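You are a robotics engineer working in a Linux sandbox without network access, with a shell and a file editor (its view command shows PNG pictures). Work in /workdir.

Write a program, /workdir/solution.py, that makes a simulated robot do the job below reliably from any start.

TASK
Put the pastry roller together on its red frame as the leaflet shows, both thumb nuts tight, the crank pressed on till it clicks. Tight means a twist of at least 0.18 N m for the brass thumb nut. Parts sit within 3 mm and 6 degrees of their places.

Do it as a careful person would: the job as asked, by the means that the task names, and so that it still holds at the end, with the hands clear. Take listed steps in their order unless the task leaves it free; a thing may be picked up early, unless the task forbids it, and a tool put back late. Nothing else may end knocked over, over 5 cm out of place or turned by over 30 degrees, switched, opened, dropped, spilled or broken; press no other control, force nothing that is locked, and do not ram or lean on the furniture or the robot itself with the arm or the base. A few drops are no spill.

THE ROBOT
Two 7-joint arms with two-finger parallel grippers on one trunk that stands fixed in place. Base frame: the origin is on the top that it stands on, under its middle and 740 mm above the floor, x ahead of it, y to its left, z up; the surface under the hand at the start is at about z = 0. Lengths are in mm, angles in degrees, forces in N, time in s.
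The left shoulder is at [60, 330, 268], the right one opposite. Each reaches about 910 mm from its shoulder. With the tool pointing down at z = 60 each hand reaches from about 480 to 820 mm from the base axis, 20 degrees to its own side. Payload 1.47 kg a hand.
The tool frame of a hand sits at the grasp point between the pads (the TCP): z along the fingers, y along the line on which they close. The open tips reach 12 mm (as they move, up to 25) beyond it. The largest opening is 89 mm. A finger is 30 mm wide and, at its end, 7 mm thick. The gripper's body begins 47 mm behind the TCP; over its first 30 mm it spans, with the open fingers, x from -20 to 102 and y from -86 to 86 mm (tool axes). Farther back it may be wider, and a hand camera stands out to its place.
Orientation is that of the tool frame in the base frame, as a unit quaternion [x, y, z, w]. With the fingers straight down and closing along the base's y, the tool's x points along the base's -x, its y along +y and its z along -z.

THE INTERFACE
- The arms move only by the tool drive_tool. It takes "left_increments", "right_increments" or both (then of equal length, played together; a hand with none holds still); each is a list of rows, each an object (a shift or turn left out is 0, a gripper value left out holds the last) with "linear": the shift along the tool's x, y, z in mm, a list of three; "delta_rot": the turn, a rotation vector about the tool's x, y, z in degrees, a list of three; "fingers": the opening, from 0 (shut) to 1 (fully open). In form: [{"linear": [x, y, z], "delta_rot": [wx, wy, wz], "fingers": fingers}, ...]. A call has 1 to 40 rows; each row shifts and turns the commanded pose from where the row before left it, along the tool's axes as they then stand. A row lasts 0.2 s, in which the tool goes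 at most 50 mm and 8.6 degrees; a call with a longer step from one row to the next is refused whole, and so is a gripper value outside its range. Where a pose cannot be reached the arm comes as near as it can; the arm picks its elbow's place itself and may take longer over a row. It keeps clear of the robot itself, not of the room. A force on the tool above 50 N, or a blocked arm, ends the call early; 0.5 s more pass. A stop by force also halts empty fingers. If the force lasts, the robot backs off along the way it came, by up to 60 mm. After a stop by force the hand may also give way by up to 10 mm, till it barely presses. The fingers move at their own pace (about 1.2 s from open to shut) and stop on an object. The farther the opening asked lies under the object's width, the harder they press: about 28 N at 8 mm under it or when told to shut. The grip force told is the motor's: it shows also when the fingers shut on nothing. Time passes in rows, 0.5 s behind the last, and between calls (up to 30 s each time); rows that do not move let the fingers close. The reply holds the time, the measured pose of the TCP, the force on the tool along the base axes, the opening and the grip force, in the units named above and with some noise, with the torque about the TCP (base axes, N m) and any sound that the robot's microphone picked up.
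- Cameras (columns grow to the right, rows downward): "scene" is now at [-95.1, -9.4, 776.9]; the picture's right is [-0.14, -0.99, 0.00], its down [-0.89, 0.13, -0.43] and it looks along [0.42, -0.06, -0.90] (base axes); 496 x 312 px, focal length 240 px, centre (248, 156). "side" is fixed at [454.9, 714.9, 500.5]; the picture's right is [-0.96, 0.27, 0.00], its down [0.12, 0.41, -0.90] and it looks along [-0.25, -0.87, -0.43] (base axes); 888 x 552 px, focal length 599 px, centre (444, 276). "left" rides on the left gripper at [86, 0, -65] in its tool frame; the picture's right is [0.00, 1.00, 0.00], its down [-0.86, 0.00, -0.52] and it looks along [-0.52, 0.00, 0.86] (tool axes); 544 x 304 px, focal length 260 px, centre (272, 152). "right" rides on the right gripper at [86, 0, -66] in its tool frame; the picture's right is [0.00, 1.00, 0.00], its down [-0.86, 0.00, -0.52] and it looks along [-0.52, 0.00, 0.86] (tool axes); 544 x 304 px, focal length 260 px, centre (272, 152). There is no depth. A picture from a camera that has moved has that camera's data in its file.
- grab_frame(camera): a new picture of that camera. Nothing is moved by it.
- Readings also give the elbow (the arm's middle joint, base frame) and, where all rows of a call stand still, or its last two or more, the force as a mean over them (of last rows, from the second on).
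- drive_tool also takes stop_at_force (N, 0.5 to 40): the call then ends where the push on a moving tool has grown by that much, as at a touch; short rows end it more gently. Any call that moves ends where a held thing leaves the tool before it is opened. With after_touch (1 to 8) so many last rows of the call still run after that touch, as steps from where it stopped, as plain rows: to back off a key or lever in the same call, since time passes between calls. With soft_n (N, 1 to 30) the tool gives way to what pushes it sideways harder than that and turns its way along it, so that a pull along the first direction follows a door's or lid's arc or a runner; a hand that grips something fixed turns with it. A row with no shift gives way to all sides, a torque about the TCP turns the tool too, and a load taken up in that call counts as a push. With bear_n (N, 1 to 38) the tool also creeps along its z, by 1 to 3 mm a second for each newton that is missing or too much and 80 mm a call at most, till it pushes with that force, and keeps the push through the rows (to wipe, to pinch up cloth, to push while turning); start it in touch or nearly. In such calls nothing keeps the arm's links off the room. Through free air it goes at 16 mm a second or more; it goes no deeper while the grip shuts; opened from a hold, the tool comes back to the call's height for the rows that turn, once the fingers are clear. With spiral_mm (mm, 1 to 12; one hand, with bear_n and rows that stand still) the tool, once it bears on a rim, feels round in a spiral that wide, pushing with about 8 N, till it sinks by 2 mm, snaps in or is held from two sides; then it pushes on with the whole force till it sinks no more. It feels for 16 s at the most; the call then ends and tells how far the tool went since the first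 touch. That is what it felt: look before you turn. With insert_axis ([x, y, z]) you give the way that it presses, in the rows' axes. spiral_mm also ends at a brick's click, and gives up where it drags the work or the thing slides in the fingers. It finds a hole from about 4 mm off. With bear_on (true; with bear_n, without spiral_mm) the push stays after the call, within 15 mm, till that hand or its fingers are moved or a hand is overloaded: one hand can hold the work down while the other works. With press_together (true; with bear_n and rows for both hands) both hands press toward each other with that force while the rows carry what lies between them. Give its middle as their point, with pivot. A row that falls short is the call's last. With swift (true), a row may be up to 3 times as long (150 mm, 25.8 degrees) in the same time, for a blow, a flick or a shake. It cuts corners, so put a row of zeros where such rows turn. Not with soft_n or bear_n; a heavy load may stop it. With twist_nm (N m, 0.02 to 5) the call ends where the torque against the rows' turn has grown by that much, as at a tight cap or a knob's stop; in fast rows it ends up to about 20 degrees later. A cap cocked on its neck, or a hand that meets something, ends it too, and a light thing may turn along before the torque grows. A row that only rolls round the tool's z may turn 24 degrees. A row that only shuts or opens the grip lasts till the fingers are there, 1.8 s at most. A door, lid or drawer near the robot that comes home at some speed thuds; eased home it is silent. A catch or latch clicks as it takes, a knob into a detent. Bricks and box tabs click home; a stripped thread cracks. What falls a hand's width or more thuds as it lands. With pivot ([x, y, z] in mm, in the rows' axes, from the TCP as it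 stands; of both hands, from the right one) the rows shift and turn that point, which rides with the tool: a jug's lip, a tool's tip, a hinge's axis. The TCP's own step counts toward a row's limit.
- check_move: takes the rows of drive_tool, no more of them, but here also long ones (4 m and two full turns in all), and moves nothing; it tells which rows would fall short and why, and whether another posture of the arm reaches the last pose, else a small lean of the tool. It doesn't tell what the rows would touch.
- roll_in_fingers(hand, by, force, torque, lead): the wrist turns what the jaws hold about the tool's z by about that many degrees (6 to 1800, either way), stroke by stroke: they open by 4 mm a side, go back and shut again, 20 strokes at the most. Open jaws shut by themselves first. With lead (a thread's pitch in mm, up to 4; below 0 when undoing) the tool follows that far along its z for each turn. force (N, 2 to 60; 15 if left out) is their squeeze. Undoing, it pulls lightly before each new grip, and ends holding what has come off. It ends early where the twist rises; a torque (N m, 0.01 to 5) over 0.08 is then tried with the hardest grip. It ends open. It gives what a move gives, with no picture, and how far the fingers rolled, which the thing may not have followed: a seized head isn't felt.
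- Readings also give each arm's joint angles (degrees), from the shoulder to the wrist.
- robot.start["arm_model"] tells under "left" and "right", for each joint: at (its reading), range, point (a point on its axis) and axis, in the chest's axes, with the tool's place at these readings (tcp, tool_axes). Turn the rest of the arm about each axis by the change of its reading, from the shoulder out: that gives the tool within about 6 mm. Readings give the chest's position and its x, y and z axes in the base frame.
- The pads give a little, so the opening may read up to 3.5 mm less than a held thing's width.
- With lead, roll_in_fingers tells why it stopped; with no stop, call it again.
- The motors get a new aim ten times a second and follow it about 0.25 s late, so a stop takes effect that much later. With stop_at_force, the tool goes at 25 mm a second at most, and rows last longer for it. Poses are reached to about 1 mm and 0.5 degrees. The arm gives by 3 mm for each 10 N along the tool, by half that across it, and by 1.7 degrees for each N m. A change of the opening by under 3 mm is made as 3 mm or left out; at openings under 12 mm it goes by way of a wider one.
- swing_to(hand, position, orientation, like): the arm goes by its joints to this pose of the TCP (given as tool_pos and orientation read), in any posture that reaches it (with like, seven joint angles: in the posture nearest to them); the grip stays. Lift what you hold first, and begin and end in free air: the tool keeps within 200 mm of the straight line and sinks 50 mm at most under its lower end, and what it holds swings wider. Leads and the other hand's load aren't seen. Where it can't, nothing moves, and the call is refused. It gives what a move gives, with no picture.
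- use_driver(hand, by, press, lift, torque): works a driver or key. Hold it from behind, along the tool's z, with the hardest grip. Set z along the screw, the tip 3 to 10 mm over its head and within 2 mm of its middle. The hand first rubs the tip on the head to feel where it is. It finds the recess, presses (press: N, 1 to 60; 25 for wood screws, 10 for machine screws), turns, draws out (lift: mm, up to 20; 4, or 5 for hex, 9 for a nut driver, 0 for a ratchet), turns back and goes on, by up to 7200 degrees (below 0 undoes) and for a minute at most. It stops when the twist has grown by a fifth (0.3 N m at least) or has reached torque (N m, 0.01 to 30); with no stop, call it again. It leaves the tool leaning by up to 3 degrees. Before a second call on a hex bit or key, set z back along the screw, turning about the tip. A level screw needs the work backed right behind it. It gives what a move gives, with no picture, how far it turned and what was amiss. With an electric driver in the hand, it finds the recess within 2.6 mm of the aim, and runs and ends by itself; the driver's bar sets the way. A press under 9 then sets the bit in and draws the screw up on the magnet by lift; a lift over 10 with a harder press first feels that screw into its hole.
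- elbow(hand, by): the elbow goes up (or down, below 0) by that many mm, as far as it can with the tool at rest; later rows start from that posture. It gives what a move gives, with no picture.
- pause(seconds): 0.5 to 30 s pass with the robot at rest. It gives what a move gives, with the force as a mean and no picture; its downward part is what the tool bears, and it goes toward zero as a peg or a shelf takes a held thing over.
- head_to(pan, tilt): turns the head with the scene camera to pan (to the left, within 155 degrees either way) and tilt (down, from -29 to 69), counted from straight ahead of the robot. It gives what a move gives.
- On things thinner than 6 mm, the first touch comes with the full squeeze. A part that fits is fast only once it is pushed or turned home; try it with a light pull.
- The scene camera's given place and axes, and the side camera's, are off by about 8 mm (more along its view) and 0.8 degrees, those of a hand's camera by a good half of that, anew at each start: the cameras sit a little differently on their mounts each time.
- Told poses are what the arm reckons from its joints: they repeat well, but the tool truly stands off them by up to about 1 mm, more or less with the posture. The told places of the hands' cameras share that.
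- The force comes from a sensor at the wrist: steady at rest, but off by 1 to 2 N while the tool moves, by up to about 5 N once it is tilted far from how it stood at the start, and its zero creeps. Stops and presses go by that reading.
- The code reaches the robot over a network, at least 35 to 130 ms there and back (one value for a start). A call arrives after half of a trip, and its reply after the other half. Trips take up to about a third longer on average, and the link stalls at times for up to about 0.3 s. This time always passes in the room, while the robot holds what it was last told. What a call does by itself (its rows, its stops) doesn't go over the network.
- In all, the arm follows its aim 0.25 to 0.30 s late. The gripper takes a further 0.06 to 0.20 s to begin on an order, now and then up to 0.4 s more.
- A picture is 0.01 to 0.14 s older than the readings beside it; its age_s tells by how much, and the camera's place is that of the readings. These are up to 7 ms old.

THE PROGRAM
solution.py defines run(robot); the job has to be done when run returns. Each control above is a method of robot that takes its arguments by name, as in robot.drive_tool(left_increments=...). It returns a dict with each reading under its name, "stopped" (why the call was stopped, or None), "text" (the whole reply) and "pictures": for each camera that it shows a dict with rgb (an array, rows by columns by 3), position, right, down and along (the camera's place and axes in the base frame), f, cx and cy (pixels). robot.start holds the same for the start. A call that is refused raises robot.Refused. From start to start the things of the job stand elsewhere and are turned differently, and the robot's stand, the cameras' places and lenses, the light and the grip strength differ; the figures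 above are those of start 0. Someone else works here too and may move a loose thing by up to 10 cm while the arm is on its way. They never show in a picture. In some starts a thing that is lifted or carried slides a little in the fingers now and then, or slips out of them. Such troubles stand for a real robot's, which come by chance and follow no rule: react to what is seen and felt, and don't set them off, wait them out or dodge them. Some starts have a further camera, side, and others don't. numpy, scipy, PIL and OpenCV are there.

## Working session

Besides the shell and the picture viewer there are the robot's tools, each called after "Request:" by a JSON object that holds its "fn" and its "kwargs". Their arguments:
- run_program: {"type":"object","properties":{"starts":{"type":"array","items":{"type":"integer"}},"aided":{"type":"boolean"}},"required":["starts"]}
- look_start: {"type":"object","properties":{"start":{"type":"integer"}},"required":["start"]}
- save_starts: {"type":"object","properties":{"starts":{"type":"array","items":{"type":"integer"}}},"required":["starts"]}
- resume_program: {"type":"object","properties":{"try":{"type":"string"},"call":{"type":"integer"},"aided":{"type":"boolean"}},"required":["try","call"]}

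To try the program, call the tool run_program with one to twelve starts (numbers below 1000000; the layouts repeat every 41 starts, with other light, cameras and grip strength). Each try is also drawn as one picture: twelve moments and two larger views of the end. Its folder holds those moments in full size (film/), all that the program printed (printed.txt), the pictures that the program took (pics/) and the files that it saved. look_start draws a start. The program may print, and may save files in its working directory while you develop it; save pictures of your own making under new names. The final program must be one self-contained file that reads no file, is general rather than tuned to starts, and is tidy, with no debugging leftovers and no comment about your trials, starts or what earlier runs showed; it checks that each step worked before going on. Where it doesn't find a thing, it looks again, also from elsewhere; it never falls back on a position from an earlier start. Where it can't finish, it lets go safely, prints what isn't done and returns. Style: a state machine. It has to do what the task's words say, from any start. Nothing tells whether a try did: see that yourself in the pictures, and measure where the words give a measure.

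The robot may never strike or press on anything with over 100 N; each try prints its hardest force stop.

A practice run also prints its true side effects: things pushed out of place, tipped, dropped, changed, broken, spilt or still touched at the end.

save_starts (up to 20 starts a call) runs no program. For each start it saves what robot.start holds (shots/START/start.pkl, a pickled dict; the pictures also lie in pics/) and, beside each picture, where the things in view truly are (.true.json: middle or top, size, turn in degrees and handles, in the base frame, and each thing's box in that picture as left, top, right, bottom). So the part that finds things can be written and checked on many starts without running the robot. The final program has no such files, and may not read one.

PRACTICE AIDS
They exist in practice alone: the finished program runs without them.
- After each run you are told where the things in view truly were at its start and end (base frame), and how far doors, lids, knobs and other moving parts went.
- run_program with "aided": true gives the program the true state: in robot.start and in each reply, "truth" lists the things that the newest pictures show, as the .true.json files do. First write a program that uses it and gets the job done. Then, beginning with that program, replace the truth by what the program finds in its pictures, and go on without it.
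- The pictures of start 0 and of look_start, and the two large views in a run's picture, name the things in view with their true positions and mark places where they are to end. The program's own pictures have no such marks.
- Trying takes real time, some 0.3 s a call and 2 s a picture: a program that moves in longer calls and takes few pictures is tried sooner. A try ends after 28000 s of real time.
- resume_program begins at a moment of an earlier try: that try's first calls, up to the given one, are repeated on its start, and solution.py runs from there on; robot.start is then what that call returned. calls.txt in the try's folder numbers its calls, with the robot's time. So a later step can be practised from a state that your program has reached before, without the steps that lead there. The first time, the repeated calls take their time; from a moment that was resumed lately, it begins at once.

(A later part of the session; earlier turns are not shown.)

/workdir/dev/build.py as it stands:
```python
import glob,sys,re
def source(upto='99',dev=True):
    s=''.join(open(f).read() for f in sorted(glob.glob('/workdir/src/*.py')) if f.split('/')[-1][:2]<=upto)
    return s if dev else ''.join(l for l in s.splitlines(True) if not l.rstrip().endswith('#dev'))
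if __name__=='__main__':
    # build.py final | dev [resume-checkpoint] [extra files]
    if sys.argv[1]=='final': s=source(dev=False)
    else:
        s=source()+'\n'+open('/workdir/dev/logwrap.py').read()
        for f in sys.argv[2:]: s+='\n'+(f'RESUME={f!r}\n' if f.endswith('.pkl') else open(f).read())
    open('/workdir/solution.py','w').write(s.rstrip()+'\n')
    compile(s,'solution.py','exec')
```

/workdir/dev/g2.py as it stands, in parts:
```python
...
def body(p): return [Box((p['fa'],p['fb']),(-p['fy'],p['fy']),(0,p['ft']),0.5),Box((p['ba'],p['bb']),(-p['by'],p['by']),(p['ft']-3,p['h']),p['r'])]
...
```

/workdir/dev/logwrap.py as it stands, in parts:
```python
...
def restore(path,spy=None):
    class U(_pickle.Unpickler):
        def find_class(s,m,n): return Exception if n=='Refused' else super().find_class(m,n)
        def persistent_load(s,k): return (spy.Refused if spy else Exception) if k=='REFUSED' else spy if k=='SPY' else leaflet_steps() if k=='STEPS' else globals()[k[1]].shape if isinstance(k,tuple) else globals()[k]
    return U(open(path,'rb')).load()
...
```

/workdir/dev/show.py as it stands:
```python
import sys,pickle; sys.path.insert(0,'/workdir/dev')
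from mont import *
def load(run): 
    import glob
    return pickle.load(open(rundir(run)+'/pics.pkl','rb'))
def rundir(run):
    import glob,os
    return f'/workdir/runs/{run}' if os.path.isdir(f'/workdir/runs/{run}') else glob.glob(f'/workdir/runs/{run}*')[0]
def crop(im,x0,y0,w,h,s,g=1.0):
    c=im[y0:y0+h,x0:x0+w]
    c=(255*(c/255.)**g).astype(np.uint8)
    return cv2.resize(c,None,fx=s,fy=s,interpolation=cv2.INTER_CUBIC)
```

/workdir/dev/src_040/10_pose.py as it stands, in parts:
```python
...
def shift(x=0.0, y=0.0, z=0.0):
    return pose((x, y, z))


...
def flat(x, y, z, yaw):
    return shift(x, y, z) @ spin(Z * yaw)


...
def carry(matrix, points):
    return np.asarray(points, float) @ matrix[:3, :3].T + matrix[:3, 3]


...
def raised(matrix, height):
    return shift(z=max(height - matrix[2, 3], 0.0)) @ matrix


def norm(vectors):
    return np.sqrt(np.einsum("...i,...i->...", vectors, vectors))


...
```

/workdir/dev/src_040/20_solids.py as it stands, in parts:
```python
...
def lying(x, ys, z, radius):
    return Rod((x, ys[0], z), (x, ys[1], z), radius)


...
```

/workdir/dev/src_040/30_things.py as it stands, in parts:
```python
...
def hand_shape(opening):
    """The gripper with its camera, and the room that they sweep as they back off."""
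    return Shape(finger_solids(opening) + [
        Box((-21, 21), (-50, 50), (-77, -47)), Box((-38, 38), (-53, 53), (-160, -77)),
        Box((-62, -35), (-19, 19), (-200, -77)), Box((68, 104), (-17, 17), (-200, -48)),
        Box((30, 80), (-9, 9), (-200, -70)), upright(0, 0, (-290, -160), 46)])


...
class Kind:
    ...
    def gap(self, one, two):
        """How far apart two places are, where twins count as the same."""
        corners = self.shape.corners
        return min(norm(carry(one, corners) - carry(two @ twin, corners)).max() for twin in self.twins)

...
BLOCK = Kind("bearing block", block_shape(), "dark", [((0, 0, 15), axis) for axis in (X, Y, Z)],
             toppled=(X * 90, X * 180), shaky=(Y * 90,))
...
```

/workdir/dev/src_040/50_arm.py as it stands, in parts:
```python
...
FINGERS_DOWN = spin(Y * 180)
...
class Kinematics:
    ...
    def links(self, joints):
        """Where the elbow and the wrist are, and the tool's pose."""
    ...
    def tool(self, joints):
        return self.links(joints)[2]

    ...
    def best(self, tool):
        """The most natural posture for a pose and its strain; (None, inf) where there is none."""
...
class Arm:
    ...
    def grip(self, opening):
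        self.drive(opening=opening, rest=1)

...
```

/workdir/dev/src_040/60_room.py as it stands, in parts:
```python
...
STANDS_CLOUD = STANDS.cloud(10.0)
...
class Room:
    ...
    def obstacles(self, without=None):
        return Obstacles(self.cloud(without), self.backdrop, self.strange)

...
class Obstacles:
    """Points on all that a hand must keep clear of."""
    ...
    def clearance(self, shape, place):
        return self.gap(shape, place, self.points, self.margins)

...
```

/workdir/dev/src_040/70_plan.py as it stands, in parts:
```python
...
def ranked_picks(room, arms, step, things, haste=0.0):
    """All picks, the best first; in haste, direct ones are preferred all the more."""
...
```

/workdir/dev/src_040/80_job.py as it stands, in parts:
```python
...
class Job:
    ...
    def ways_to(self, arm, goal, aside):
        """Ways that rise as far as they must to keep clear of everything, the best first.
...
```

```bash
cd /workdir; cat > dev/body2.py <<'E'
exec(open('/workdir/dev/lab.py').read())
R=pickle.load(open('/workdir/pics/body.pkl','rb'))
job=restore(sorted(__import__('glob').glob('/workdir/runs/040_start67/cp/*'))[-1])
K={h:a.kinematics for h,a in job.arms.items()}
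def feats(h,tool,J):
    k=K[h]
    if J is None: J,_=k.best(tool)
    if J is None: return None
    J=np.array(J); e,w,_=k.links(J); s=k.shoulder
    fl=carry(tool,(0,0,-160)); fl2=carry(tool,(0,0,-250))
    return dict(J=J,w=w,dw=norm((w-s)[:2]),df=norm((fl-s)[:2]),df2=norm((fl2-s)[:2]),hand=Obstacles.gap(hand_shape(20),tool,STANDS_CLOUD),tcp=tool[:3,3],z=tool[:3,2],x=tool[:3,0])
seen=set()
for r in R:
    if r[4]=="the robot's body":
        f=feats(r[3],r[5],r[6]); key=(r[0],tuple(np.round(r[5][:3,3]/15)))
        if key in seen: continue
        seen.add(key)
        if f: print(r[0],r[1],r[2][:2],r[3][0],'s',r[7],f['tcp'].round(),f['z'],'x',f['x'],'J',f['J'].round(),'w',f['w'].round(),'dw %.0f df %.0f %.0f hand %.0f'%(f['dw'],f['df'],f['df2'],f['hand']))
        else: print(r[0],r[1],'none',r[5][:3,3].round(),r[5][:3,2])
ok=[r for r in R if r[4]=='ok' and norm((r[5][:3,3]-K[r[3]].shoulder)[:2])<260 and r[5][2,3]<200]
F=[(feats(r[3],r[5],r[6]),r) for r in ok]
print(len(F))
seen=set()
for f,r in sorted(F,key=lambda x:x[0]['dw'])[:150]:
    key=(r[0],tuple(np.round(r[5][:3,3]/30)))
    if key in seen: continue
    seen.add(key)
    print('OK',r[0],r[1],r[3][0],f['tcp'].round(),f['z'],'x',f['x'],'J',f['J'].round(),'w',f['w'].round(),'dw %.0f df %.0f %.0f hand %.0f'%(f['dw'],f['df'],f['df2'],f['hand']))
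E
python3 dev/body2.py | sed 's/  */ /g' | cut -c1-220
```

```text
028_start14/ 446 none [227. 171. 137.] [ 0.87 -0. -0.5 ]
028_start9/l 438 ch l s 119.0 [-84. 291. 335.] [-0. -0. -1.] x [-0. -1. 0.] J [148. -67. 7. 144. 7. 103. 62.] w [-17. 327. 582.] dw 77 df 149 149 hand 30
031_start26/ 282 ch r s 79.0 [ 178. -259. 74.] [ 0.53 -0.68 -0.5 ] x [ 0.31 -0.39 0.86] J [ 62. -7. 30. 168. -31. 73. 166.] w [ 55. -131. 262.] dw 199 df 183 242 hand 17
031_start26/ 283 ch r s 93.0 [ 171. -249. 81.] [ 0.53 -0.68 -0.5 ] x [ 0.31 -0.39 0.86] J [ 70. -7. 23. 167. -29. 75. 166.] w [ 48. -121. 269.] dw 209 df 191 252 hand 5
032_start37/ 852 ch r s 38.0 [ -57. -333. 101.] [ 0.37 0.33 -0.87] x [-0.64 -0.58 -0.5 ] J [-152. -40. -8. 172. -14. 76. -12.] w [ -90. -383. 352.] dw 159 df 185 226 hand 30
032_start60/ 300 ch r s 217.0 [ 187. -309. 295.] [ 0.1 0.86 -0.5 ] x [0.06 0.5 0.87] J [ -62. -48. -5. 156. 30. 122. -142.] w [ 120. -486. 470.] dw 168 df 162 220 hand 10
032_start68/ 584 dr r s 30.0 [ 187. -276. 72.] [ 0.35 -0.68 -0.64] x [ 0.29 -0.57 0.77] J [ 74. -18. 2. 173. -32. 70. 162.] w [ 101. -160. 286.] dw 175 df 178 228 hand 25
038_start109 241 ch r s 31.0 [ 174. -238. 50.] [ 0.5 -0.5 -0.71] x [ 0.5 -0.5 0.71] J [ 74. -18. 14. 176. -33. 59. 158.] w [ 66. -169. 274.] dw 161 df 176 218 hand 30
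039_start150 247 ch r s 35.0 [ 172. -235. 53.] [ 0.5 -0.5 -0.71] x [ 0.49 -0.51 0.71] J [ 75. -19. 14. 175. -31. 60. 158.] w [ 64. -167. 277.] dw 163 df 178 221 hand 30
039_start150 248 ch r s 29.0 [ 175. -238. 48.] [ 0.5 -0.5 -0.71] x [ 0.49 -0.51 0.71] J [ 71. -18. 17. 176. -32. 58. 158.] w [ 66. -170. 273.] dw 160 df 176 218 hand 30
039_start55/ 308 dr l s 5.0 [179. 269. 53.] [-0.46 -0.4 -0.79] x [ 0.59 0.52 -0.61] J [-28. -21. 25. 172. 32. 66. 11.] w [239. 341. 294.] dw 179 df 193 238 hand 30
039_start55/ 325 dr l s 5.0 [180. 270. 36.] [-0.65 -0.57 -0.5 ] x [-0.37 -0.33 0.87] J [ -8. 12. -6. 157. 26. 71. -175.] w [308. 391. 225.] dw 256 df 226 295 hand 30
039_start55/ 373 none [227. 170. 139.] [ 0.87 -0.01 -0.5 ]
039_start55/ 375 none [237. 197. 191.] [ 0.87 -0.01 -0.5 ]
040_start65/ 392 none [259. 286. 43.] [ 0.43 -0.75 -0.5 ]
040_start65/ 394 none [255. 294. 48.] [ 0.43 -0.75 -0.5 ]
040_start65/ 759 ch l s 186.0 [218. 309. 262.] [ 0.57 -0.65 -0.5 ] x [ 0.33 -0.38 0.86] J [ -95. -74. -0. 172. 40. 128. -132.] w [ 52. 413. 429.] dw 84 df 107 143 hand 3
040_start65/ 761 none [223. 326. 82.] [ 0.57 -0.65 -0.5 ]
040_start67/ 276 ch r s 93.0 [ 173. -249. 80.] [ 0.53 -0.68 -0.5 ] x [ 0.31 -0.4 0.87] J [ 63. -7. 30. 166. -29. 75. 166.] w [ 50. -121. 267.] dw 209 df 192 252 hand 6
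040_start67/ 282 dr r s 4.0 [ 238. -300. 39.] [-0.03 0.54 -0.84] x [-0.96 0.21 0.17] J [-47. -24. 31. 176. 54. 56. 132.] w [ 212. -378. 284.] dw 159 df 192 214 hand 26
040_start67/ 417 ch r s 4.0 [ 218. -315. 43.] [ 0.07 -0.54 -0.84] x [-1. -0.02 -0.07] J [ 62. -29. -27. 178. -48. 60. -104.] w [ 182. -243. 288.] dw 150 df 179 207 hand 11
040_start67/ 423 ch r s 19.0 [ 218. -353. 47.] [-0.07 0.54 -0.84] x [-0.96 0.2 0.2 ] J [-42. -21. 7. 173. 31. 56. 134.] w [ 199. -431. 292.] dw 172 df 201 236 hand 18
040_start67/ 429 ch r s 35.0 [ 222. -301. 69.] [ 0.07 -0.54 -0.84] x [-0.97 -0.24 0.08] J [ 44. -32. -2. 176. -32. 61. -130.] w [ 172. -226. 311.] dw 153 df 191 219 hand 15
040_start67/ 435 ch r s 48.0 [ 225. -329. 80.] [-0.07 0.54 -0.84] x [-1. -0.02 0.07] J [-35. -33. 4. 174. 30. 64. 128.] w [ 196. -413. 323.] dw 160 df 196 226 hand 17
040_start67/ 441 ch r s 18.0 [ 233. -315. 46.] [ 0.07 -0.54 -0.84] x [-0.87 -0.44 0.21] J [ 41. -24. -6. 177. -41. 53. -142.] w [ 187. -241. 289.] dw 155 df 192 217 hand 22
040_start67/ 445 ch r s 93.0 [ 228. -274. 109.] [ 0.07 -0.54 -0.84] x [-0.87 -0.44 0.21] J [ 55. -34. -7. 169. -29. 71. -144.] w [ 179. -199. 351.] dw 177 df 212 244 hand 30
040_start67/ 447 ch r s 39.0 [ 233. -314. 63.] [-0.07 0.54 -0.84] x [-0.96 0.2 0.2 ] J [-33. -29. 9. 175. 37. 59. 142.] w [ 205. -396. 307.] dw 160 df 197 224 hand 23
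040_start67/ 457 dr r s 3.0 [ 212. -317. 31.] [ 0.07 -0.54 -0.84] x [-0.96 0.2 -0.21] J [ 34. -24. 6. 180. -35. 48. -97.] w [ 165. -243. 274.] dw 136 df 173 200 hand 17
2305
OK 032_start39/ 1034 r [ 298. -274. 120.] [ 0.43 -0.25 -0.87] x [-0.75 0.44 -0.5 ] J [ 48. -59. -21. 181. -57. 57. -81.] w [ 162. -282. 339.] dw 112 df 194 176 hand 30
OK 029_start15/ 1058 l [290. 419. 121.] [ 0.42 -0.27 -0.87] x [-0.73 0.47 -0.5 ] J [-21. -53. -30. 180. 8. 41. 100.] w [137. 429. 328.] dw 125 df 210 201 hand 30
OK 034_start68/ 297 r [ 220. -382. 187.] [-0.04 0.24 -0.97] x [ 0.88 -0.46 -0.15] J [-20. -60. -11. 166. 2. 81. 3.] w [ 160. -409. 436.] dw 127 df 188 202 hand 30
OK 028_start14/ 937 r [ 303. -324. 140.] [ 0.28 0.45 -0.85] x [ 0.96 -0.06 0.28] J [ 10. -64. -48. 178. -15. 49. -10.] w [ 161. -419. 334.] dw 135 df 209 204 hand 30
OK 038_start109 200 r [ 214. -354. 79.] [ 0.03 0.5 -0.87] x [-0.06 -0.86 -0.5 ] J [-35. -40. -7. 178. 22. 62. 40.] w [ 161. -424. 322.] dw 138 df 182 209 hand 30
OK 039_start150 191 r [ 217. -378. 186.] [-0.09 0.24 -0.97] x [ 0.89 -0.42 -0.18] J [ -2. -62. -24. 165. -9. 84. 15.] w [ 163. -424. 435.] dw 140 df 191 208 hand 30
OK 030_start16/ 215 r [ 210. -224. 33.] [-0.01 -0.19 -0.98] x [ 1. -0.02 -0. ] J [ 27. -29. 22. 180. 6. 36. 42.] w [ 154. -226. 285.] dw 141 df 204 216 hand 30
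OK 027_start7/l 523 r [ 108. -118. 38.] [ 0. 0. -1.] x [-0.98 -0.17 -0. ] J [ 79. -27. -3. 180. -3. 27. -111.] w [ 93. -193. 285.] dw 141 df 217 217 hand 30
OK 027_start7/l 529 r [ 107. -117. 83.] [ 0. 0. -1.] x [-0.98 -0.18 -0. ] J [ 79. -40. -3. 177. -3. 43. -111.] w [ 92. -193. 329.] dw 141 df 217 217 hand 30
OK 040_start67/ 458 r [ 214. -313. 31.] [ 0.07 -0.54 -0.84] x [-0.96 0.2 -0.21] J [ 34. -23. 7. 180. -35. 48. -96.] w [ 168. -239. 274.] dw 141 df 177 205 hand 20
OK 031_start33/ 509 r [ 276. -343. 27.] [-0. -0. -1.] x [ 1. 0.08 -0. ] J [ 0. -23. -6. 180. -6. 23. -4.] w [ 200. -343. 274.] dw 141 df 217 217 hand 30
OK 038_start109 199 r [ 214. -353. 34.] [ 0.03 0.5 -0.87] x [-0.06 -0.86 -0.5 ] J [-30. -25. -9. 180. 28. 47. 32.] w [ 170. -419. 280.] dw 141 df 182 209 hand 30
OK 031_start25/ 294 r [ 257. -259. 41.] [-0.07 0.18 -0.98] x [ 0.93 0.37 -0. ] J [ 20. -28. -11. 179. 12. 31. -21.] w [ 199. -305. 288.] dw 141 df 213 217 hand 30
OK 031_start33/ 506 r [ 276. -343. 67.] [-0. -0. -1.] x [ 1. 0.08 -0. ] J [ 0. -37. -6. 178. -6. 39. -4.] w [ 201. -343. 315.] dw 141 df 217 217 hand 30
OK 031_start33/ 514 r [ 276. -342. 79.] [-0. -0. -1.] x [ 1. 0.08 -0. ] J [ 1. -40. -6. 177. -5. 43. -4.] w [ 201. -342. 326.] dw 142 df 217 217 hand 30
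OK 031_start28/ 408 r [ 222. -476. 72.] [-0. -0. -1.] x [-0.66 -0.75 0. ] J [-42. -38. -0. 178. -0. 40. 90.] w [ 165. -425. 319.] dw 142 df 218 218 hand 30
OK 027_start7/l 521 r [ 108. -117. 70.] [ 0. 0. -1.] x [-0.98 -0.18 -0. ] J [ 79. -37. -2. 178. -2. 39. -111.] w [ 92. -192. 317.] dw 142 df 218 217 hand 30
OK 031_start28/ 411 r [ 222. -475. 31.] [-0. -0. -1.] x [-0.66 -0.75 0. ] J [-42. -24. 0. 179. -0. 24. 90.] w [ 166. -424. 278.] dw 142 df 218 218 hand 30
OK 027_start7/l 519 r [ 107. -116. 135.] [ 0. 0. -1.] x [-0.98 -0.18 -0. ] J [ 79. -50. -2. 172. -2. 58. -111.] w [ 93. -192. 382.] dw 142 df 218 218 hand 30
OK 040_start67/ 461 r [ 232. -306. 175.] [-0.09 -0.28 -0.95] x [ 0.25 0.92 -0.3 ] J [ 17. -54. 7. 166. -8. 79. -52.] w [ 186. -264. 425.] dw 142 df 199 217 hand 30
OK 031_start28/ 406 r [ 222. -476. 136.] [-0. -0. -1.] x [-0.66 -0.75 0. ] J [-42. -50. -0. 172. -0. 58. 90.] w [ 166. -425. 383.] dw 142 df 219 219 hand 30
OK 031_start25/ 292 r [ 259. -265. 72.] [-0.07 0.18 -0.98] x [ 0.93 0.37 -0. ] J [ 16. -38. -9. 178. 8. 43. -19.] w [ 202. -314. 319.] dw 143 df 214 219 hand 30
OK 040_start64/ 408 l [265. 253. 136.] [-0. -0. -1.] x [ 0.64 -0.77 0. ] J [ 19. -49. 1. 171. 2. 58. -31.] w [194. 279. 383.] dw 143 df 219 219 hand 30
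OK 039_start48/ 541 r [ 108. -117. 70.] [ 0. -0. -1.] x [ 0.98 0.19 -0. ] J [ 68. -37. 14. 178. 13. 40. 58.] w [ 80. -188. 316.] dw 143 df 218 219 hand 30
OK 039_start48/ 546 r [ 108. -117. 30.] [ 0. -0. -1.] x [0.98 0.19 0. ] J [ 68. -24. 16. 179. 15. 25. 58.] w [ 79. -188. 276.] dw 143 df 218 218 hand 30
OK 040_start64/ 410 l [265. 252. 71.] [-0. -0. -1.] x [ 0.64 -0.77 0. ] J [ 19. -37. 2. 178. 2. 39. -31.] w [194. 278. 318.] dw 144 df 220 220 hand 30
OK 026_start4/l 432 r [ 278. -311. 71.] [ 0. 0. -1.] x [ 0.33 -0.94 -0. ] J [ -3. -37. 12. 178. 12. 40. 68.] w [ 202. -308. 318.] dw 144 df 219 218 hand 30
OK 040_start64/ 418 l [266. 253. 84.] [-0. -0. -1.] x [ 0.64 -0.77 0. ] J [ 19. -40. 2. 177. 2. 43. -31.] w [194. 279. 330.] dw 144 df 220 220 hand 30
OK 026_start4/l 434 r [ 278. -311. 38.] [ 0. 0. -1.] x [ 0.33 -0.94 -0. ] J [ -3. -26. 13. 179. 13. 27. 68.] w [ 202. -308. 285.] dw 144 df 219 219 hand 30
OK 026_start4/l 430 r [ 279. -311. 135.] [ 0. 0. -1.] x [ 0.33 -0.94 -0. ] J [ -4. -50. 10. 171. 9. 58. 68.] w [ 202. -309. 382.] dw 144 df 220 219 hand 30
OK 040_start64/ 412 l [266. 252. 40.] [-0. -0. -1.] x [ 0.64 -0.77 0. ] J [ 20. -26. 2. 179. 2. 28. -31.] w [195. 278. 287.] dw 145 df 221 221 hand 30
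OK 038_start109 181 r [ 238. -357. 189.] [-0.13 0.13 -0.98] x [ 0.59 -0.78 -0.18] J [ -3. -55. -11. 163. -2. 80. 45.] w [ 196. -379. 443.] dw 145 df 205 219 hand 30
OK 039_start48/ 539 r [ 108. -116. 135.] [ 0. 0. -1.] x [0.98 0.19 0. ] J [ 66. -50. 13. 171. 11. 59. 58.] w [ 80. -187. 382.] dw 145 df 219 219 hand 30
OK 026_start4/l 440 r [ 279. -311. 82.] [-0. 0. -1.] x [ 0.33 -0.94 -0. ] J [ -4. -40. 12. 176. 11. 44. 68.] w [ 203. -308. 329.] dw 145 df 220 220 hand 30
OK 031_start33/ 503 r [ 276. -343. 131.] [ 0. 0.01 -1. ] x [1. 0.08 0. ] J [ 18. -54. -25. 172. -23. 61. 10.] w [ 201. -363. 377.] dw 145 df 216 215 hand 30
OK 038_start78/ 403 r [ 188. -509. 70.] [ 0. 0. -1.] x [ 0.41 -0.91 -0. ] J [-46. -37. -12. 177. -11. 40. 18.] w [ 137. -453. 317.] dw 145 df 221 221 hand 30
OK 038_start78/ 401 r [ 189. -508. 135.] [ 0. 0. -1.] x [ 0.41 -0.91 -0. ] J [-46. -49. -10. 171. -8. 58. 18.] w [ 138. -453. 382.] dw 146 df 221 221 hand 30
OK 038_start78/ 411 r [ 189. -509. 82.] [ 0. 0. -1.] x [ 0.41 -0.91 -0. ] J [-46. -40. -11. 176. -10. 43. 18.] w [ 137. -454. 329.] dw 146 df 221 221 hand 30
OK 038_start78/ 410 r [ 189. -509. 37.] [ 0. 0. -1.] x [ 0.41 -0.91 -0. ] J [-46. -26. -12. 178. -11. 27. 18.] w [ 137. -454. 284.] dw 146 df 221 221 hand 30
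OK 039_start150 183 r [ 238. -356. 190.] [-0.14 0.12 -0.98] x [ 0.58 -0.79 -0.18] J [ -3. -54. -10. 163. -2. 80. 45.] w [ 198. -377. 444.] dw 146 df 206 221 hand 30
OK 039_start45/ 426 r [ 278. -311. 70.] [-0. -0. -1.] x [-0.34 0.94 -0. ] J [ 20. -38. -21. 177. -20. 41. -92.] w [ 206. -334. 317.] dw 146 df 219 219 hand 30
OK 032_start36/ 220 l [ 70. 110. 78.] [ 0. -0. -1.] x [ 0.91 -0.41 0. ] J [ 72. -40. 21. 176. 20. 43. 50.] w [ 50. 184. 325.] dw 146 df 220 220 hand 16
OK 039_start45/ 428 r [ 278. -312. 38.] [-0. -0. -1.] x [-0.34 0.94 -0. ] J [ 20. -27. -23. 178. -22. 29. -91.] w [ 206. -335. 285.] dw 146 df 219 219 hand 30
OK 039_start45/ 434 r [ 278. -312. 82.] [ 0. -0. -1.] x [-0.34 0.94 -0. ] J [ 20. -41. -21. 176. -20. 45. -92.] w [ 206. -334. 329.] dw 146 df 219 219 hand 30
OK 030_start16/ 211 r [ 210. -217. 71.] [-0.01 -0.19 -0.98] x [ 1. -0.02 -0. ] J [ 29. -39. 20. 177. 7. 49. 41.] w [ 154. -217. 323.] dw 147 df 209 222 hand 30
OK 039_start118 183 l [ 70. 110. 67.] [-0. -0.01 -1. ] x [ 0.91 -0.42 -0. ] J [ 72. -37. 22. 177. 21. 39. 49.] w [ 50. 184. 314.] dw 147 df 220 219 hand 16
OK 032_start36/ 212 l [ 71. 110. 66.] [ 0. -0. -1.] x [ 0.91 -0.41 0. ] J [ 72. -37. 23. 177. 21. 39. 49.] w [ 49. 184. 313.] dw 147 df 220 219 hand 16
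OK 039_start118 191 l [ 71. 109. 79.] [-0. -0.01 -1. ] x [ 0.91 -0.42 -0. ] J [ 72. -40. 21. 176. 20. 43. 49.] w [ 50. 184. 325.] dw 147 df 220 220 hand 16
OK 031_start25/ 290 r [ 264. -276. 136.] [-0.07 0.18 -0.98] x [ 0.93 0.37 -0. ] J [ 12. -49. -9. 171. 5. 61. -18.] w [ 207. -327. 382.] dw 147 df 218 223 hand 30
OK 034_start68/ 287 r [ 241. -356. 189.] [-0.13 0.12 -0.98] x [ 0.6 -0.78 -0.18] J [ 1. -55. -14. 163. -5. 80. 48.] w [ 198. -381. 442.] dw 147 df 207 221 hand 30
OK 029_start23/ 133 r [ 241. -200. 84.] [-0. 0. -1.] x [-0.99 -0.13 0. ] J [ 38. -39. -2. 176. -2. 43. -150.] w [ 180. -246. 332.] dw 147 df 223 223 hand 30
OK 040_start67/ 286 r [ 237. -332. 175.] [-0.14 0.24 -0.96] x [-0.02 -0.97 -0.24] J [-27. -53. 10. 165. 18. 82. 64.] w [ 204. -359. 430.] dw 147 df 203 221 hand 30
OK 029_start23/ 127 r [ 241. -200. 40.] [-0. 0. -1.] x [-0.99 -0.13 0. ] J [ 37. -26. -2. 178. -2. 28. -150.] w [ 180. -246. 287.] dw 147 df 223 223 hand 30
OK 039_start118 185 l [ 71. 109. 35.] [-0. -0.01 -1. ] x [ 0.91 -0.42 -0. ] J [ 72. -26. 23. 178. 22. 27. 48.] w [ 50. 183. 281.] dw 147 df 221 220 hand 15
OK 029_start23/ 125 r [ 241. -199. 73.] [-0. 0. -1.] x [-0.99 -0.13 0. ] J [ 37. -36. -2. 177. -2. 39. -150.] w [ 180. -245. 320.] dw 147 df 223 223 hand 30
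OK 040_start69/ 616 r [ 223. -478. 70.] [-0. -0. -1.] x [-0.65 -0.76 0. ] J [-27. -38. -22. 177. -20. 41. 102.] w [ 157. -441. 316.] dw 147 df 220 220 hand 30
OK 032_start36/ 214 l [ 70. 110. 34.] [ 0. -0. -1.] x [ 0.91 -0.41 0. ] J [ 72. -26. 24. 178. 23. 27. 49.] w [ 48. 183. 280.] dw 147 df 220 220 hand 15
OK 040_start69/ 618 r [ 224. -477. 39.] [-0.01 -0.01 -1. ] x [-0.64 -0.77 0.01] J [-27. -27. -22. 178. -22. 29. 102.] w [ 158. -440. 285.] dw 147 df 220 220 hand 30
OK 029_start23/ 569 l [267. 254. 73.] [-0. 0. -1.] x [-0.5 -0.87 -0. ] J [ 34. -38. -20. 177. -19. 41. -87.] w [203. 294. 319.] dw 147 df 221 221 hand 30
OK 031_start33/ 480 r [ 148. -125. 39.] [ 0. 0.01 -1. ] x [ 0.99 -0.14 -0. ] J [ 55. -26. 18. 178. 17. 28. 64.] w [ 105. -189. 285.] dw 148 df 222 222 hand 30
OK 029_start23/ 577 l [268. 253. 84.] [ 0. 0. -1.] x [-0.5 -0.87 -0. ] J [ 34. -41. -19. 176. -18. 45. -88.] w [203. 294. 331.] dw 148 df 222 222 hand 30
OK 039_start48/ 549 r [ 117. -114. 82.] [ 0. 0. -1.] x [0.98 0.19 0. ] J [ 65. -39. 14. 176. 12. 43. 56.] w [ 87. -184. 329.] dw 148 df 223 223 hand 30
OK 029_start23/ 576 l [268. 253. 39.] [-0. 0. -1.] x [-0.5 -0.87 -0. ] J [ 34. -27. -21. 178. -20. 29. -87.] w [204. 294. 286.] dw 148 df 222 222 hand 30
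OK 038_start77/ 187 l [ 70. 109. 67.] [-0. -0. -1.] x [ 0.91 -0.41 -0. ] J [ 72. -36. 22. 177. 21. 40. 49.] w [ 49. 182. 314.] dw 149 df 222 221 hand 14
OK 039_start45/ 423 r [ 279. -311. 135.] [ 0. 0. -1.] x [-0.34 0.94 0. ] J [ 26. -52. -23. 171. -21. 61. -88.] w [ 208. -339. 382.] dw 149 df 220 220 hand 30
OK 038_start77/ 189 l [ 71. 108. 35.] [-0. -0. -1.] x [ 0.91 -0.41 -0. ] J [ 72. -25. 24. 178. 22. 27. 49.] w [ 49. 181. 282.] dw 149 df 222 222 hand 15
OK 040_start69/ 614 r [ 225. -479. 134.] [-0. -0. -1.] x [-0.65 -0.76 0. ] J [-26. -50. -18. 171. -16. 59. 101.] w [ 159. -441. 382.] dw 149 df 223 223 hand 30
OK 031_start33/ 478 r [ 148. -125. 71.] [ 0. -0. -1.] x [ 0.99 -0.14 0. ] J [ 55. -36. 17. 176. 16. 40. 65.] w [ 106. -188. 318.] dw 150 df 223 224 hand 30
OK 038_start77/ 195 l [ 70. 108. 79.] [ 0. 0. -1.] x [ 0.91 -0.41 -0. ] J [ 71. -40. 22. 176. 20. 44. 49.] w [ 48. 181. 326.] dw 150 df 222 223 hand 14
OK 031_start28/ 120 r [ 282. -299. 85.] [ 0. 0.19 -0.98] x [-1. 0.03 0. ] J [-12. -39. 15. 175. 29. 46. 161.] w [ 210. -320. 332.] dw 150 df 222 222 hand 30
OK 038_start109 257 r [ 193. -258. 80.] [-0.35 0.36 -0.87] x [-0.61 0.61 0.5 ] J [ 17. -38. -22. 176. 9. 62. -139.] w [ 210. -345. 323.] dw 151 df 190 222 hand 30
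OK 029_start15/ 886 l [266. 321. 122.] [ 0.1 0.49 -0.87] x [-0.17 -0.85 -0.5 ] J [ 26. -43. 5. 173. -28. 63. -56.] w [187. 249. 357.] dw 151 df 209 224 hand 30
OK 031_start28/ 416 r [ 227. -484. 83.] [-0. -0. -1.] x [-0.66 -0.75 0. ] J [-42. -37. -0. 175. -0. 42. 89.] w [ 171. -432. 329.] dw 151 df 227 227 hand 30
OK 040_start70/ 585 r [ 109. -552. 176.] [-0. -0. -1.] x [ 0.19 -0.98 0. ] J [-85. -51. 8. 165. 6. 66. -4.] w [ 101. -475. 422.] dw 151 df 227 227 hand 30
OK 031_start28/ 415 r [ 227. -484. 38.] [-0. -0. -1.] x [-0.66 -0.75 0. ] J [-42. -24. -0. 178. -1. 26. 89.] w [ 171. -432. 285.] dw 151 df 228 228 hand 30
OK 031_start28/ 112 r [ 282. -306. 72.] [ 0. 0.19 -0.98] x [-1. 0.03 0. ] J [-12. -36. 14. 176. 29. 42. 159.] w [ 211. -325. 320.] dw 151 df 222 223 hand 30
OK 040_start58/ 436 r [ 250. -207. 39.] [-0.01 -0. -1. ] x [-0.1 1. 0. ] J [ 36. -24. -5. 177. -4. 27. -60.] w [ 189. -251. 285.] dw 151 df 227 228 hand 30
OK 031_start33/ 486 r [ 157. -125. 82.] [ 0. 0.01 -1. ] x [ 0.99 -0.14 -0. ] J [ 53. -38. 16. 175. 15. 42. 62.] w [ 113. -188. 329.] dw 151 df 226 225 hand 30
OK 038_start80/ 404 r [ 115. -110. 135.] [-0. -0. -1.] x [-0.25 0.97 0. ] J [ 70. -47. 6. 170. 6. 57. -33.] w [ 92. -182. 382.] dw 152 df 227 227 hand 30
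OK 038_start80/ 413 r [ 116. -110. 38.] [-0. -0. -1.] x [-0.25 0.97 0. ] J [ 70. -24. 8. 177. 8. 26. -34.] w [ 91. -182. 284.] dw 152 df 227 227 hand 25
```

```bash
cd /workdir; ls runs/040_start67/cp | sed -n 55,75p; cat > dev/t_w.py <<'E'
exec(open('/workdir/dev/lab.py').read())
job=restore('/workdir/runs/040_start67/cp/0300_choose.pkl'); arm=job.arms['right']; job.arm=arm
ob=job.room.obstacles(); print(arm.aim, arm.joints, arm.opening)
hand=hand_shape(45)
for h in (0,130,180,225,280,340):
    t=raised(arm.aim,max(h,arm.aim[2,3])); print(h,arm.kinematics.best(t)[1],ob.clearance(hand,t))
goal=flat(300,-700,330,122)@FINGERS_DOWN
for aside in (0,70,140): print(aside,len(job.ways_to(arm,goal,aside)))
job=restore('/workdir/runs/040_start65/cp/0418_choose.pkl')
p=next(ranked_picks(job.room,job.both,job.step,job.room.lying(BLOCK)))
for z in (0,20,40,60,80,105): print(z,p.arm.kinematics.best(p.tool@shift(z=-z)))
for q in list(ranked_picks(job.room,job.both,job.step,job.room.lying(BLOCK)))[:12]: print(q.arm.hand,round(q.cost,1),q.tool[:3,2],q.tool[:3,0],round(q.grip.flaw,1),q.arm.kinematics.best(q.tool@shift(z=-105))[1])
E
python3 dev/t_w.py
```

```text
0280_shove.pkl
0284_choose.pkl
0284_find.pkl
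0293_choose.pkl
0296_approach.pkl
0298_recover.pkl
0300_choose.pkl
0338_choose.pkl
0338_find.pkl
0338_recover.pkl
0346_choose.pkl
0352_approach.pkl
0354_recover.pkl
0355_choose.pkl
0393_choose.pkl
0393_find.pkl
0393_recover.pkl
0406_shove.pkl
0408_choose.pkl
0408_find.pkl
0455_shove.pkl
[[   0.3    -0.8     0.52  149.7 ]
 [  -0.4    -0.61   -0.69 -219.2 ]
 [   0.87    0.     -0.5   101.9 ]
 [   0.      0.      0.      1.  ]] [ 50.5  -8.2  47.9 160.2 -22.   80.4 162.7] 34.1
0 2.8648122251645667 -24.56178774740893
130 2.4581741640305714 -24.75066208377433
180 1.8970384191203908 -19.10896890816705
225 1.5379548730950279 -19.64402799767489
280 1.1795767635746892 -13.177003079878602
340 0.8450444835053206 -8.85786787102353
0 0
70 0
140 0
0 (array([ 132.04,  107.06,    8.98,  177.41, -107.96,  112.93,  -86.  ]), np.float64(6.5053787053457555))
20 (array([ 118.47,  112.76,    6.67,  177.68, -106.2 ,  127.05,  -86.  ]), np.float64(7.391086457291909))
40 (None, inf)
60 (array([ -38.19,   -8.89,  -16.52,  177.97,   59.48,   62.66, -168.  ]), np.float64(6.547170261695925))
80 (array([ -53.98,  -11.36,   -6.8 ,  177.1 ,   52.89,   66.84, -166.  ]), np.float64(5.8988955605869355))
105 (array([ -51.21,  -14.41,  -17.71,  175.6 ,   43.11,   69.21, -162.  ]), np.float64(5.03490728205382))
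left 22.6 [ 0.43 -0.75 -0.5 ] [ 0.25 -0.43  0.87] 5.1 5.03490728205382
left 31.8 [-0.13  0.22 -0.97] [ 0.48 -0.84 -0.26] 20.3 0.016788993985058065
left 32.0 [-0.22 -0.13 -0.97] [ 0.84  0.48 -0.26] 20.3 0.020684178869874597
left 32.9 [-0.22 -0.13 -0.97] [-0.84 -0.48  0.26] 20.3 0.7749961856234212
left 33.2 [-0.13  0.22 -0.97] [-0.48  0.84  0.26] 20.3 1.2328610997730158
right 33.9 [ 0. -0. -1.] [0.87 0.5  0.  ] 20.0 0.009004256973766578
left 33.9 [ 0. -0. -1.] [0.87 0.5  0.  ] 20.0 1.2010193081706215
left 33.9 [ 0. -0. -1.] [-0.87 -0.5   0.  ] 20.0 1.2410193081706216
right 34.0 [ 0. -0. -1.] [-0.5   0.87 -0.  ] 20.2 0.008916602151684981
right 34.0 [ 0. -0. -1.] [ 0.5  -0.87  0.  ] 20.2 0.039010254731149704
left 34.1 [ 0. -0. -1.] [ 0.5  -0.87  0.  ] 20.2 1.2610607933070743
right 34.2 [-0.22 -0.13 -0.97] [ 0.84  0.48 -0.26] 20.3 0.8665837286480487
```

```bash
cd /workdir; python3 dev/v.py 040_start70 "[343,348,351,356,378,383,392,401]" 2 1.3; grep -n "def bridge_shape" -A12 src/30_things.py; sed -n 118,168p src/30_things.py
```

```text
52:def bridge_shape():
53-    solids, holes = [Box((-10.6, 10.6), (-SIDE_Y, SIDE_Y), (16, BRIDGE_HEIGHT - 0.2))], []
54-    for y in (-SIDE_Y, SIDE_Y):
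55-        bosses, bores = link(y, BRIDGE_HEIGHT)
56-        solids += bosses + [Box((-20, 20), (y - 7, y + 7), (0, BRIDGE_HEIGHT))]
57-        holes += bores
58-    return Shape(solids, holes)
59-
60-
61-def roller_shape(driven):
62-    solids = [lying(0, (-60.2, 60.2), 0, ROLLER_RADIUS),
63-              lying(0, (STUB_ROOT_Y if driven else -81, 81), 0, SHAFT_RADIUS)]
64-    return Shape(solids + [lying(0, (STUB_END_Y, STUB_ROOT_Y + 1), 0, 3)] * driven)
        self.marks = [(marks, shape)] if isinstance(marks, str) else marks
        self.size = np.ptp(shape.hull, axis=0).max()
        self.inner, self.cloud = inner, shape.cloud(4.0 if pinches else 6.0)
        self.rests = [self.grounded(spin(vector)) for vector in (0 * Z, *toppled)]
        self.stances = self.rests + [self.grounded(spin(vector)) for vector in shaky]
        self.twins = [np.eye(4), *twins]

    def skin(self):
        return self.shape.cloud(0.9)

    def gap(self, one, two):
        """How far apart two places are, where twins count as the same."""
        corners = self.shape.corners
        return min(norm(carry(one, corners) - carry(two @ twin, corners)).max() for twin in self.twins)

    def lowest(self, place):
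        return carry(place, self.shape.hull)[:, 2].min()

    def grounded(self, place):
        return shift(z=-self.lowest(place)) @ place

    def can_rest(self, place):
        return any(rest[2, :3] @ (place @ twin)[2, :3] > 0.99 for rest in self.rests for twin in self.twins)


FRAME_BODY, FRAME_PINS = frame_shapes()
WOODEN_MARKS = [("pale", Shape([lying(0, (-90, -61), 0, 3.5), lying(0, (61, 81), 0, 3.5)])),
                ("pale", Shape([lying(0, (STUB_END_Y + 1, -84), 0, 3.5)])),
                ("wood", Shape(roller_shape(True).solids[:1]))]
ROLLED = [spin(Y * angle) for angle in (11, -11, 17, -17)]
FLIPPED = shift(z=SPACER_HEIGHT) @ spin(X * 180)
HANDLE_UP = turn_of(spin(Y * 14) @ spin(X * -90))
ROUND_BARREL = [((0, y, 0), X) for y in (0, -12, 12)]

FRAME = Kind("frame", Shape(FRAME_BODY.solids + FRAME_PINS.solids), [("red", FRAME_BODY)], twins=())
BLOCK = Kind("bearing block", block_shape(), "dark", [((0, 0, 15), axis) for axis in (X, Y, Z)],
             toppled=(X * 90, X * 180), shaky=(Y * 90,))
SPACER = Kind("spacer", spacer_shape(), "blue", [((0, 0, 4.5), axis) for axis in (X, Y, Z)],
              toppled=(X * 90,), shaky=(Y * 90,), twins=(REVERSED, FLIPPED, FLIPPED @ REVERSED))
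DRIVE_ROLLER = Kind("wooden roller", roller_shape(True), WOODEN_MARKS, ROUND_BARREL, twins=ROLLED)
TOP_ROLLER = Kind("white roller", roller_shape(False), "pale", ROUND_BARREL,
                  twins=[REVERSED, *ROLLED, *(REVERSED @ twin for twin in ROLLED)])
BRIDGE = Kind("bridge", bridge_shape(), "pale", [((0, 0, 20), X)] + [((x, SIDE_Y, 12), Y) for x in (-16, 16)],
              toppled=(Y * 90, Y * 180), shaky=(Y * 25,))
NUT = Kind("thumb nut", nut_shape(), "gold", [((0, 0, 12), Y), ((0, 0, 8.65), Z)],
           toppled=(Y * 51, Y * 90, Y * 180), twins=[spin(Z * angle) for angle in range(30, 360, 30)], inner=0.5)
CHUTE = Kind("chute", chute_shape(), "pale", [((0, 54.25, 12), Y), ((-16, 54.25, 12), Y), ((0, 0, 2), X)],
             toppled=(Y * 90, X * 90, Y * 180))
CRANK = Kind("crank", crank_shape(), [("red", Shape(crank_shape().solids[2:]))],
             [((26, -15, 0), Y), ((CRANK_THROW, -37, 0), X)], toppled=(X * 180, HANDLE_UP), twins=())
```

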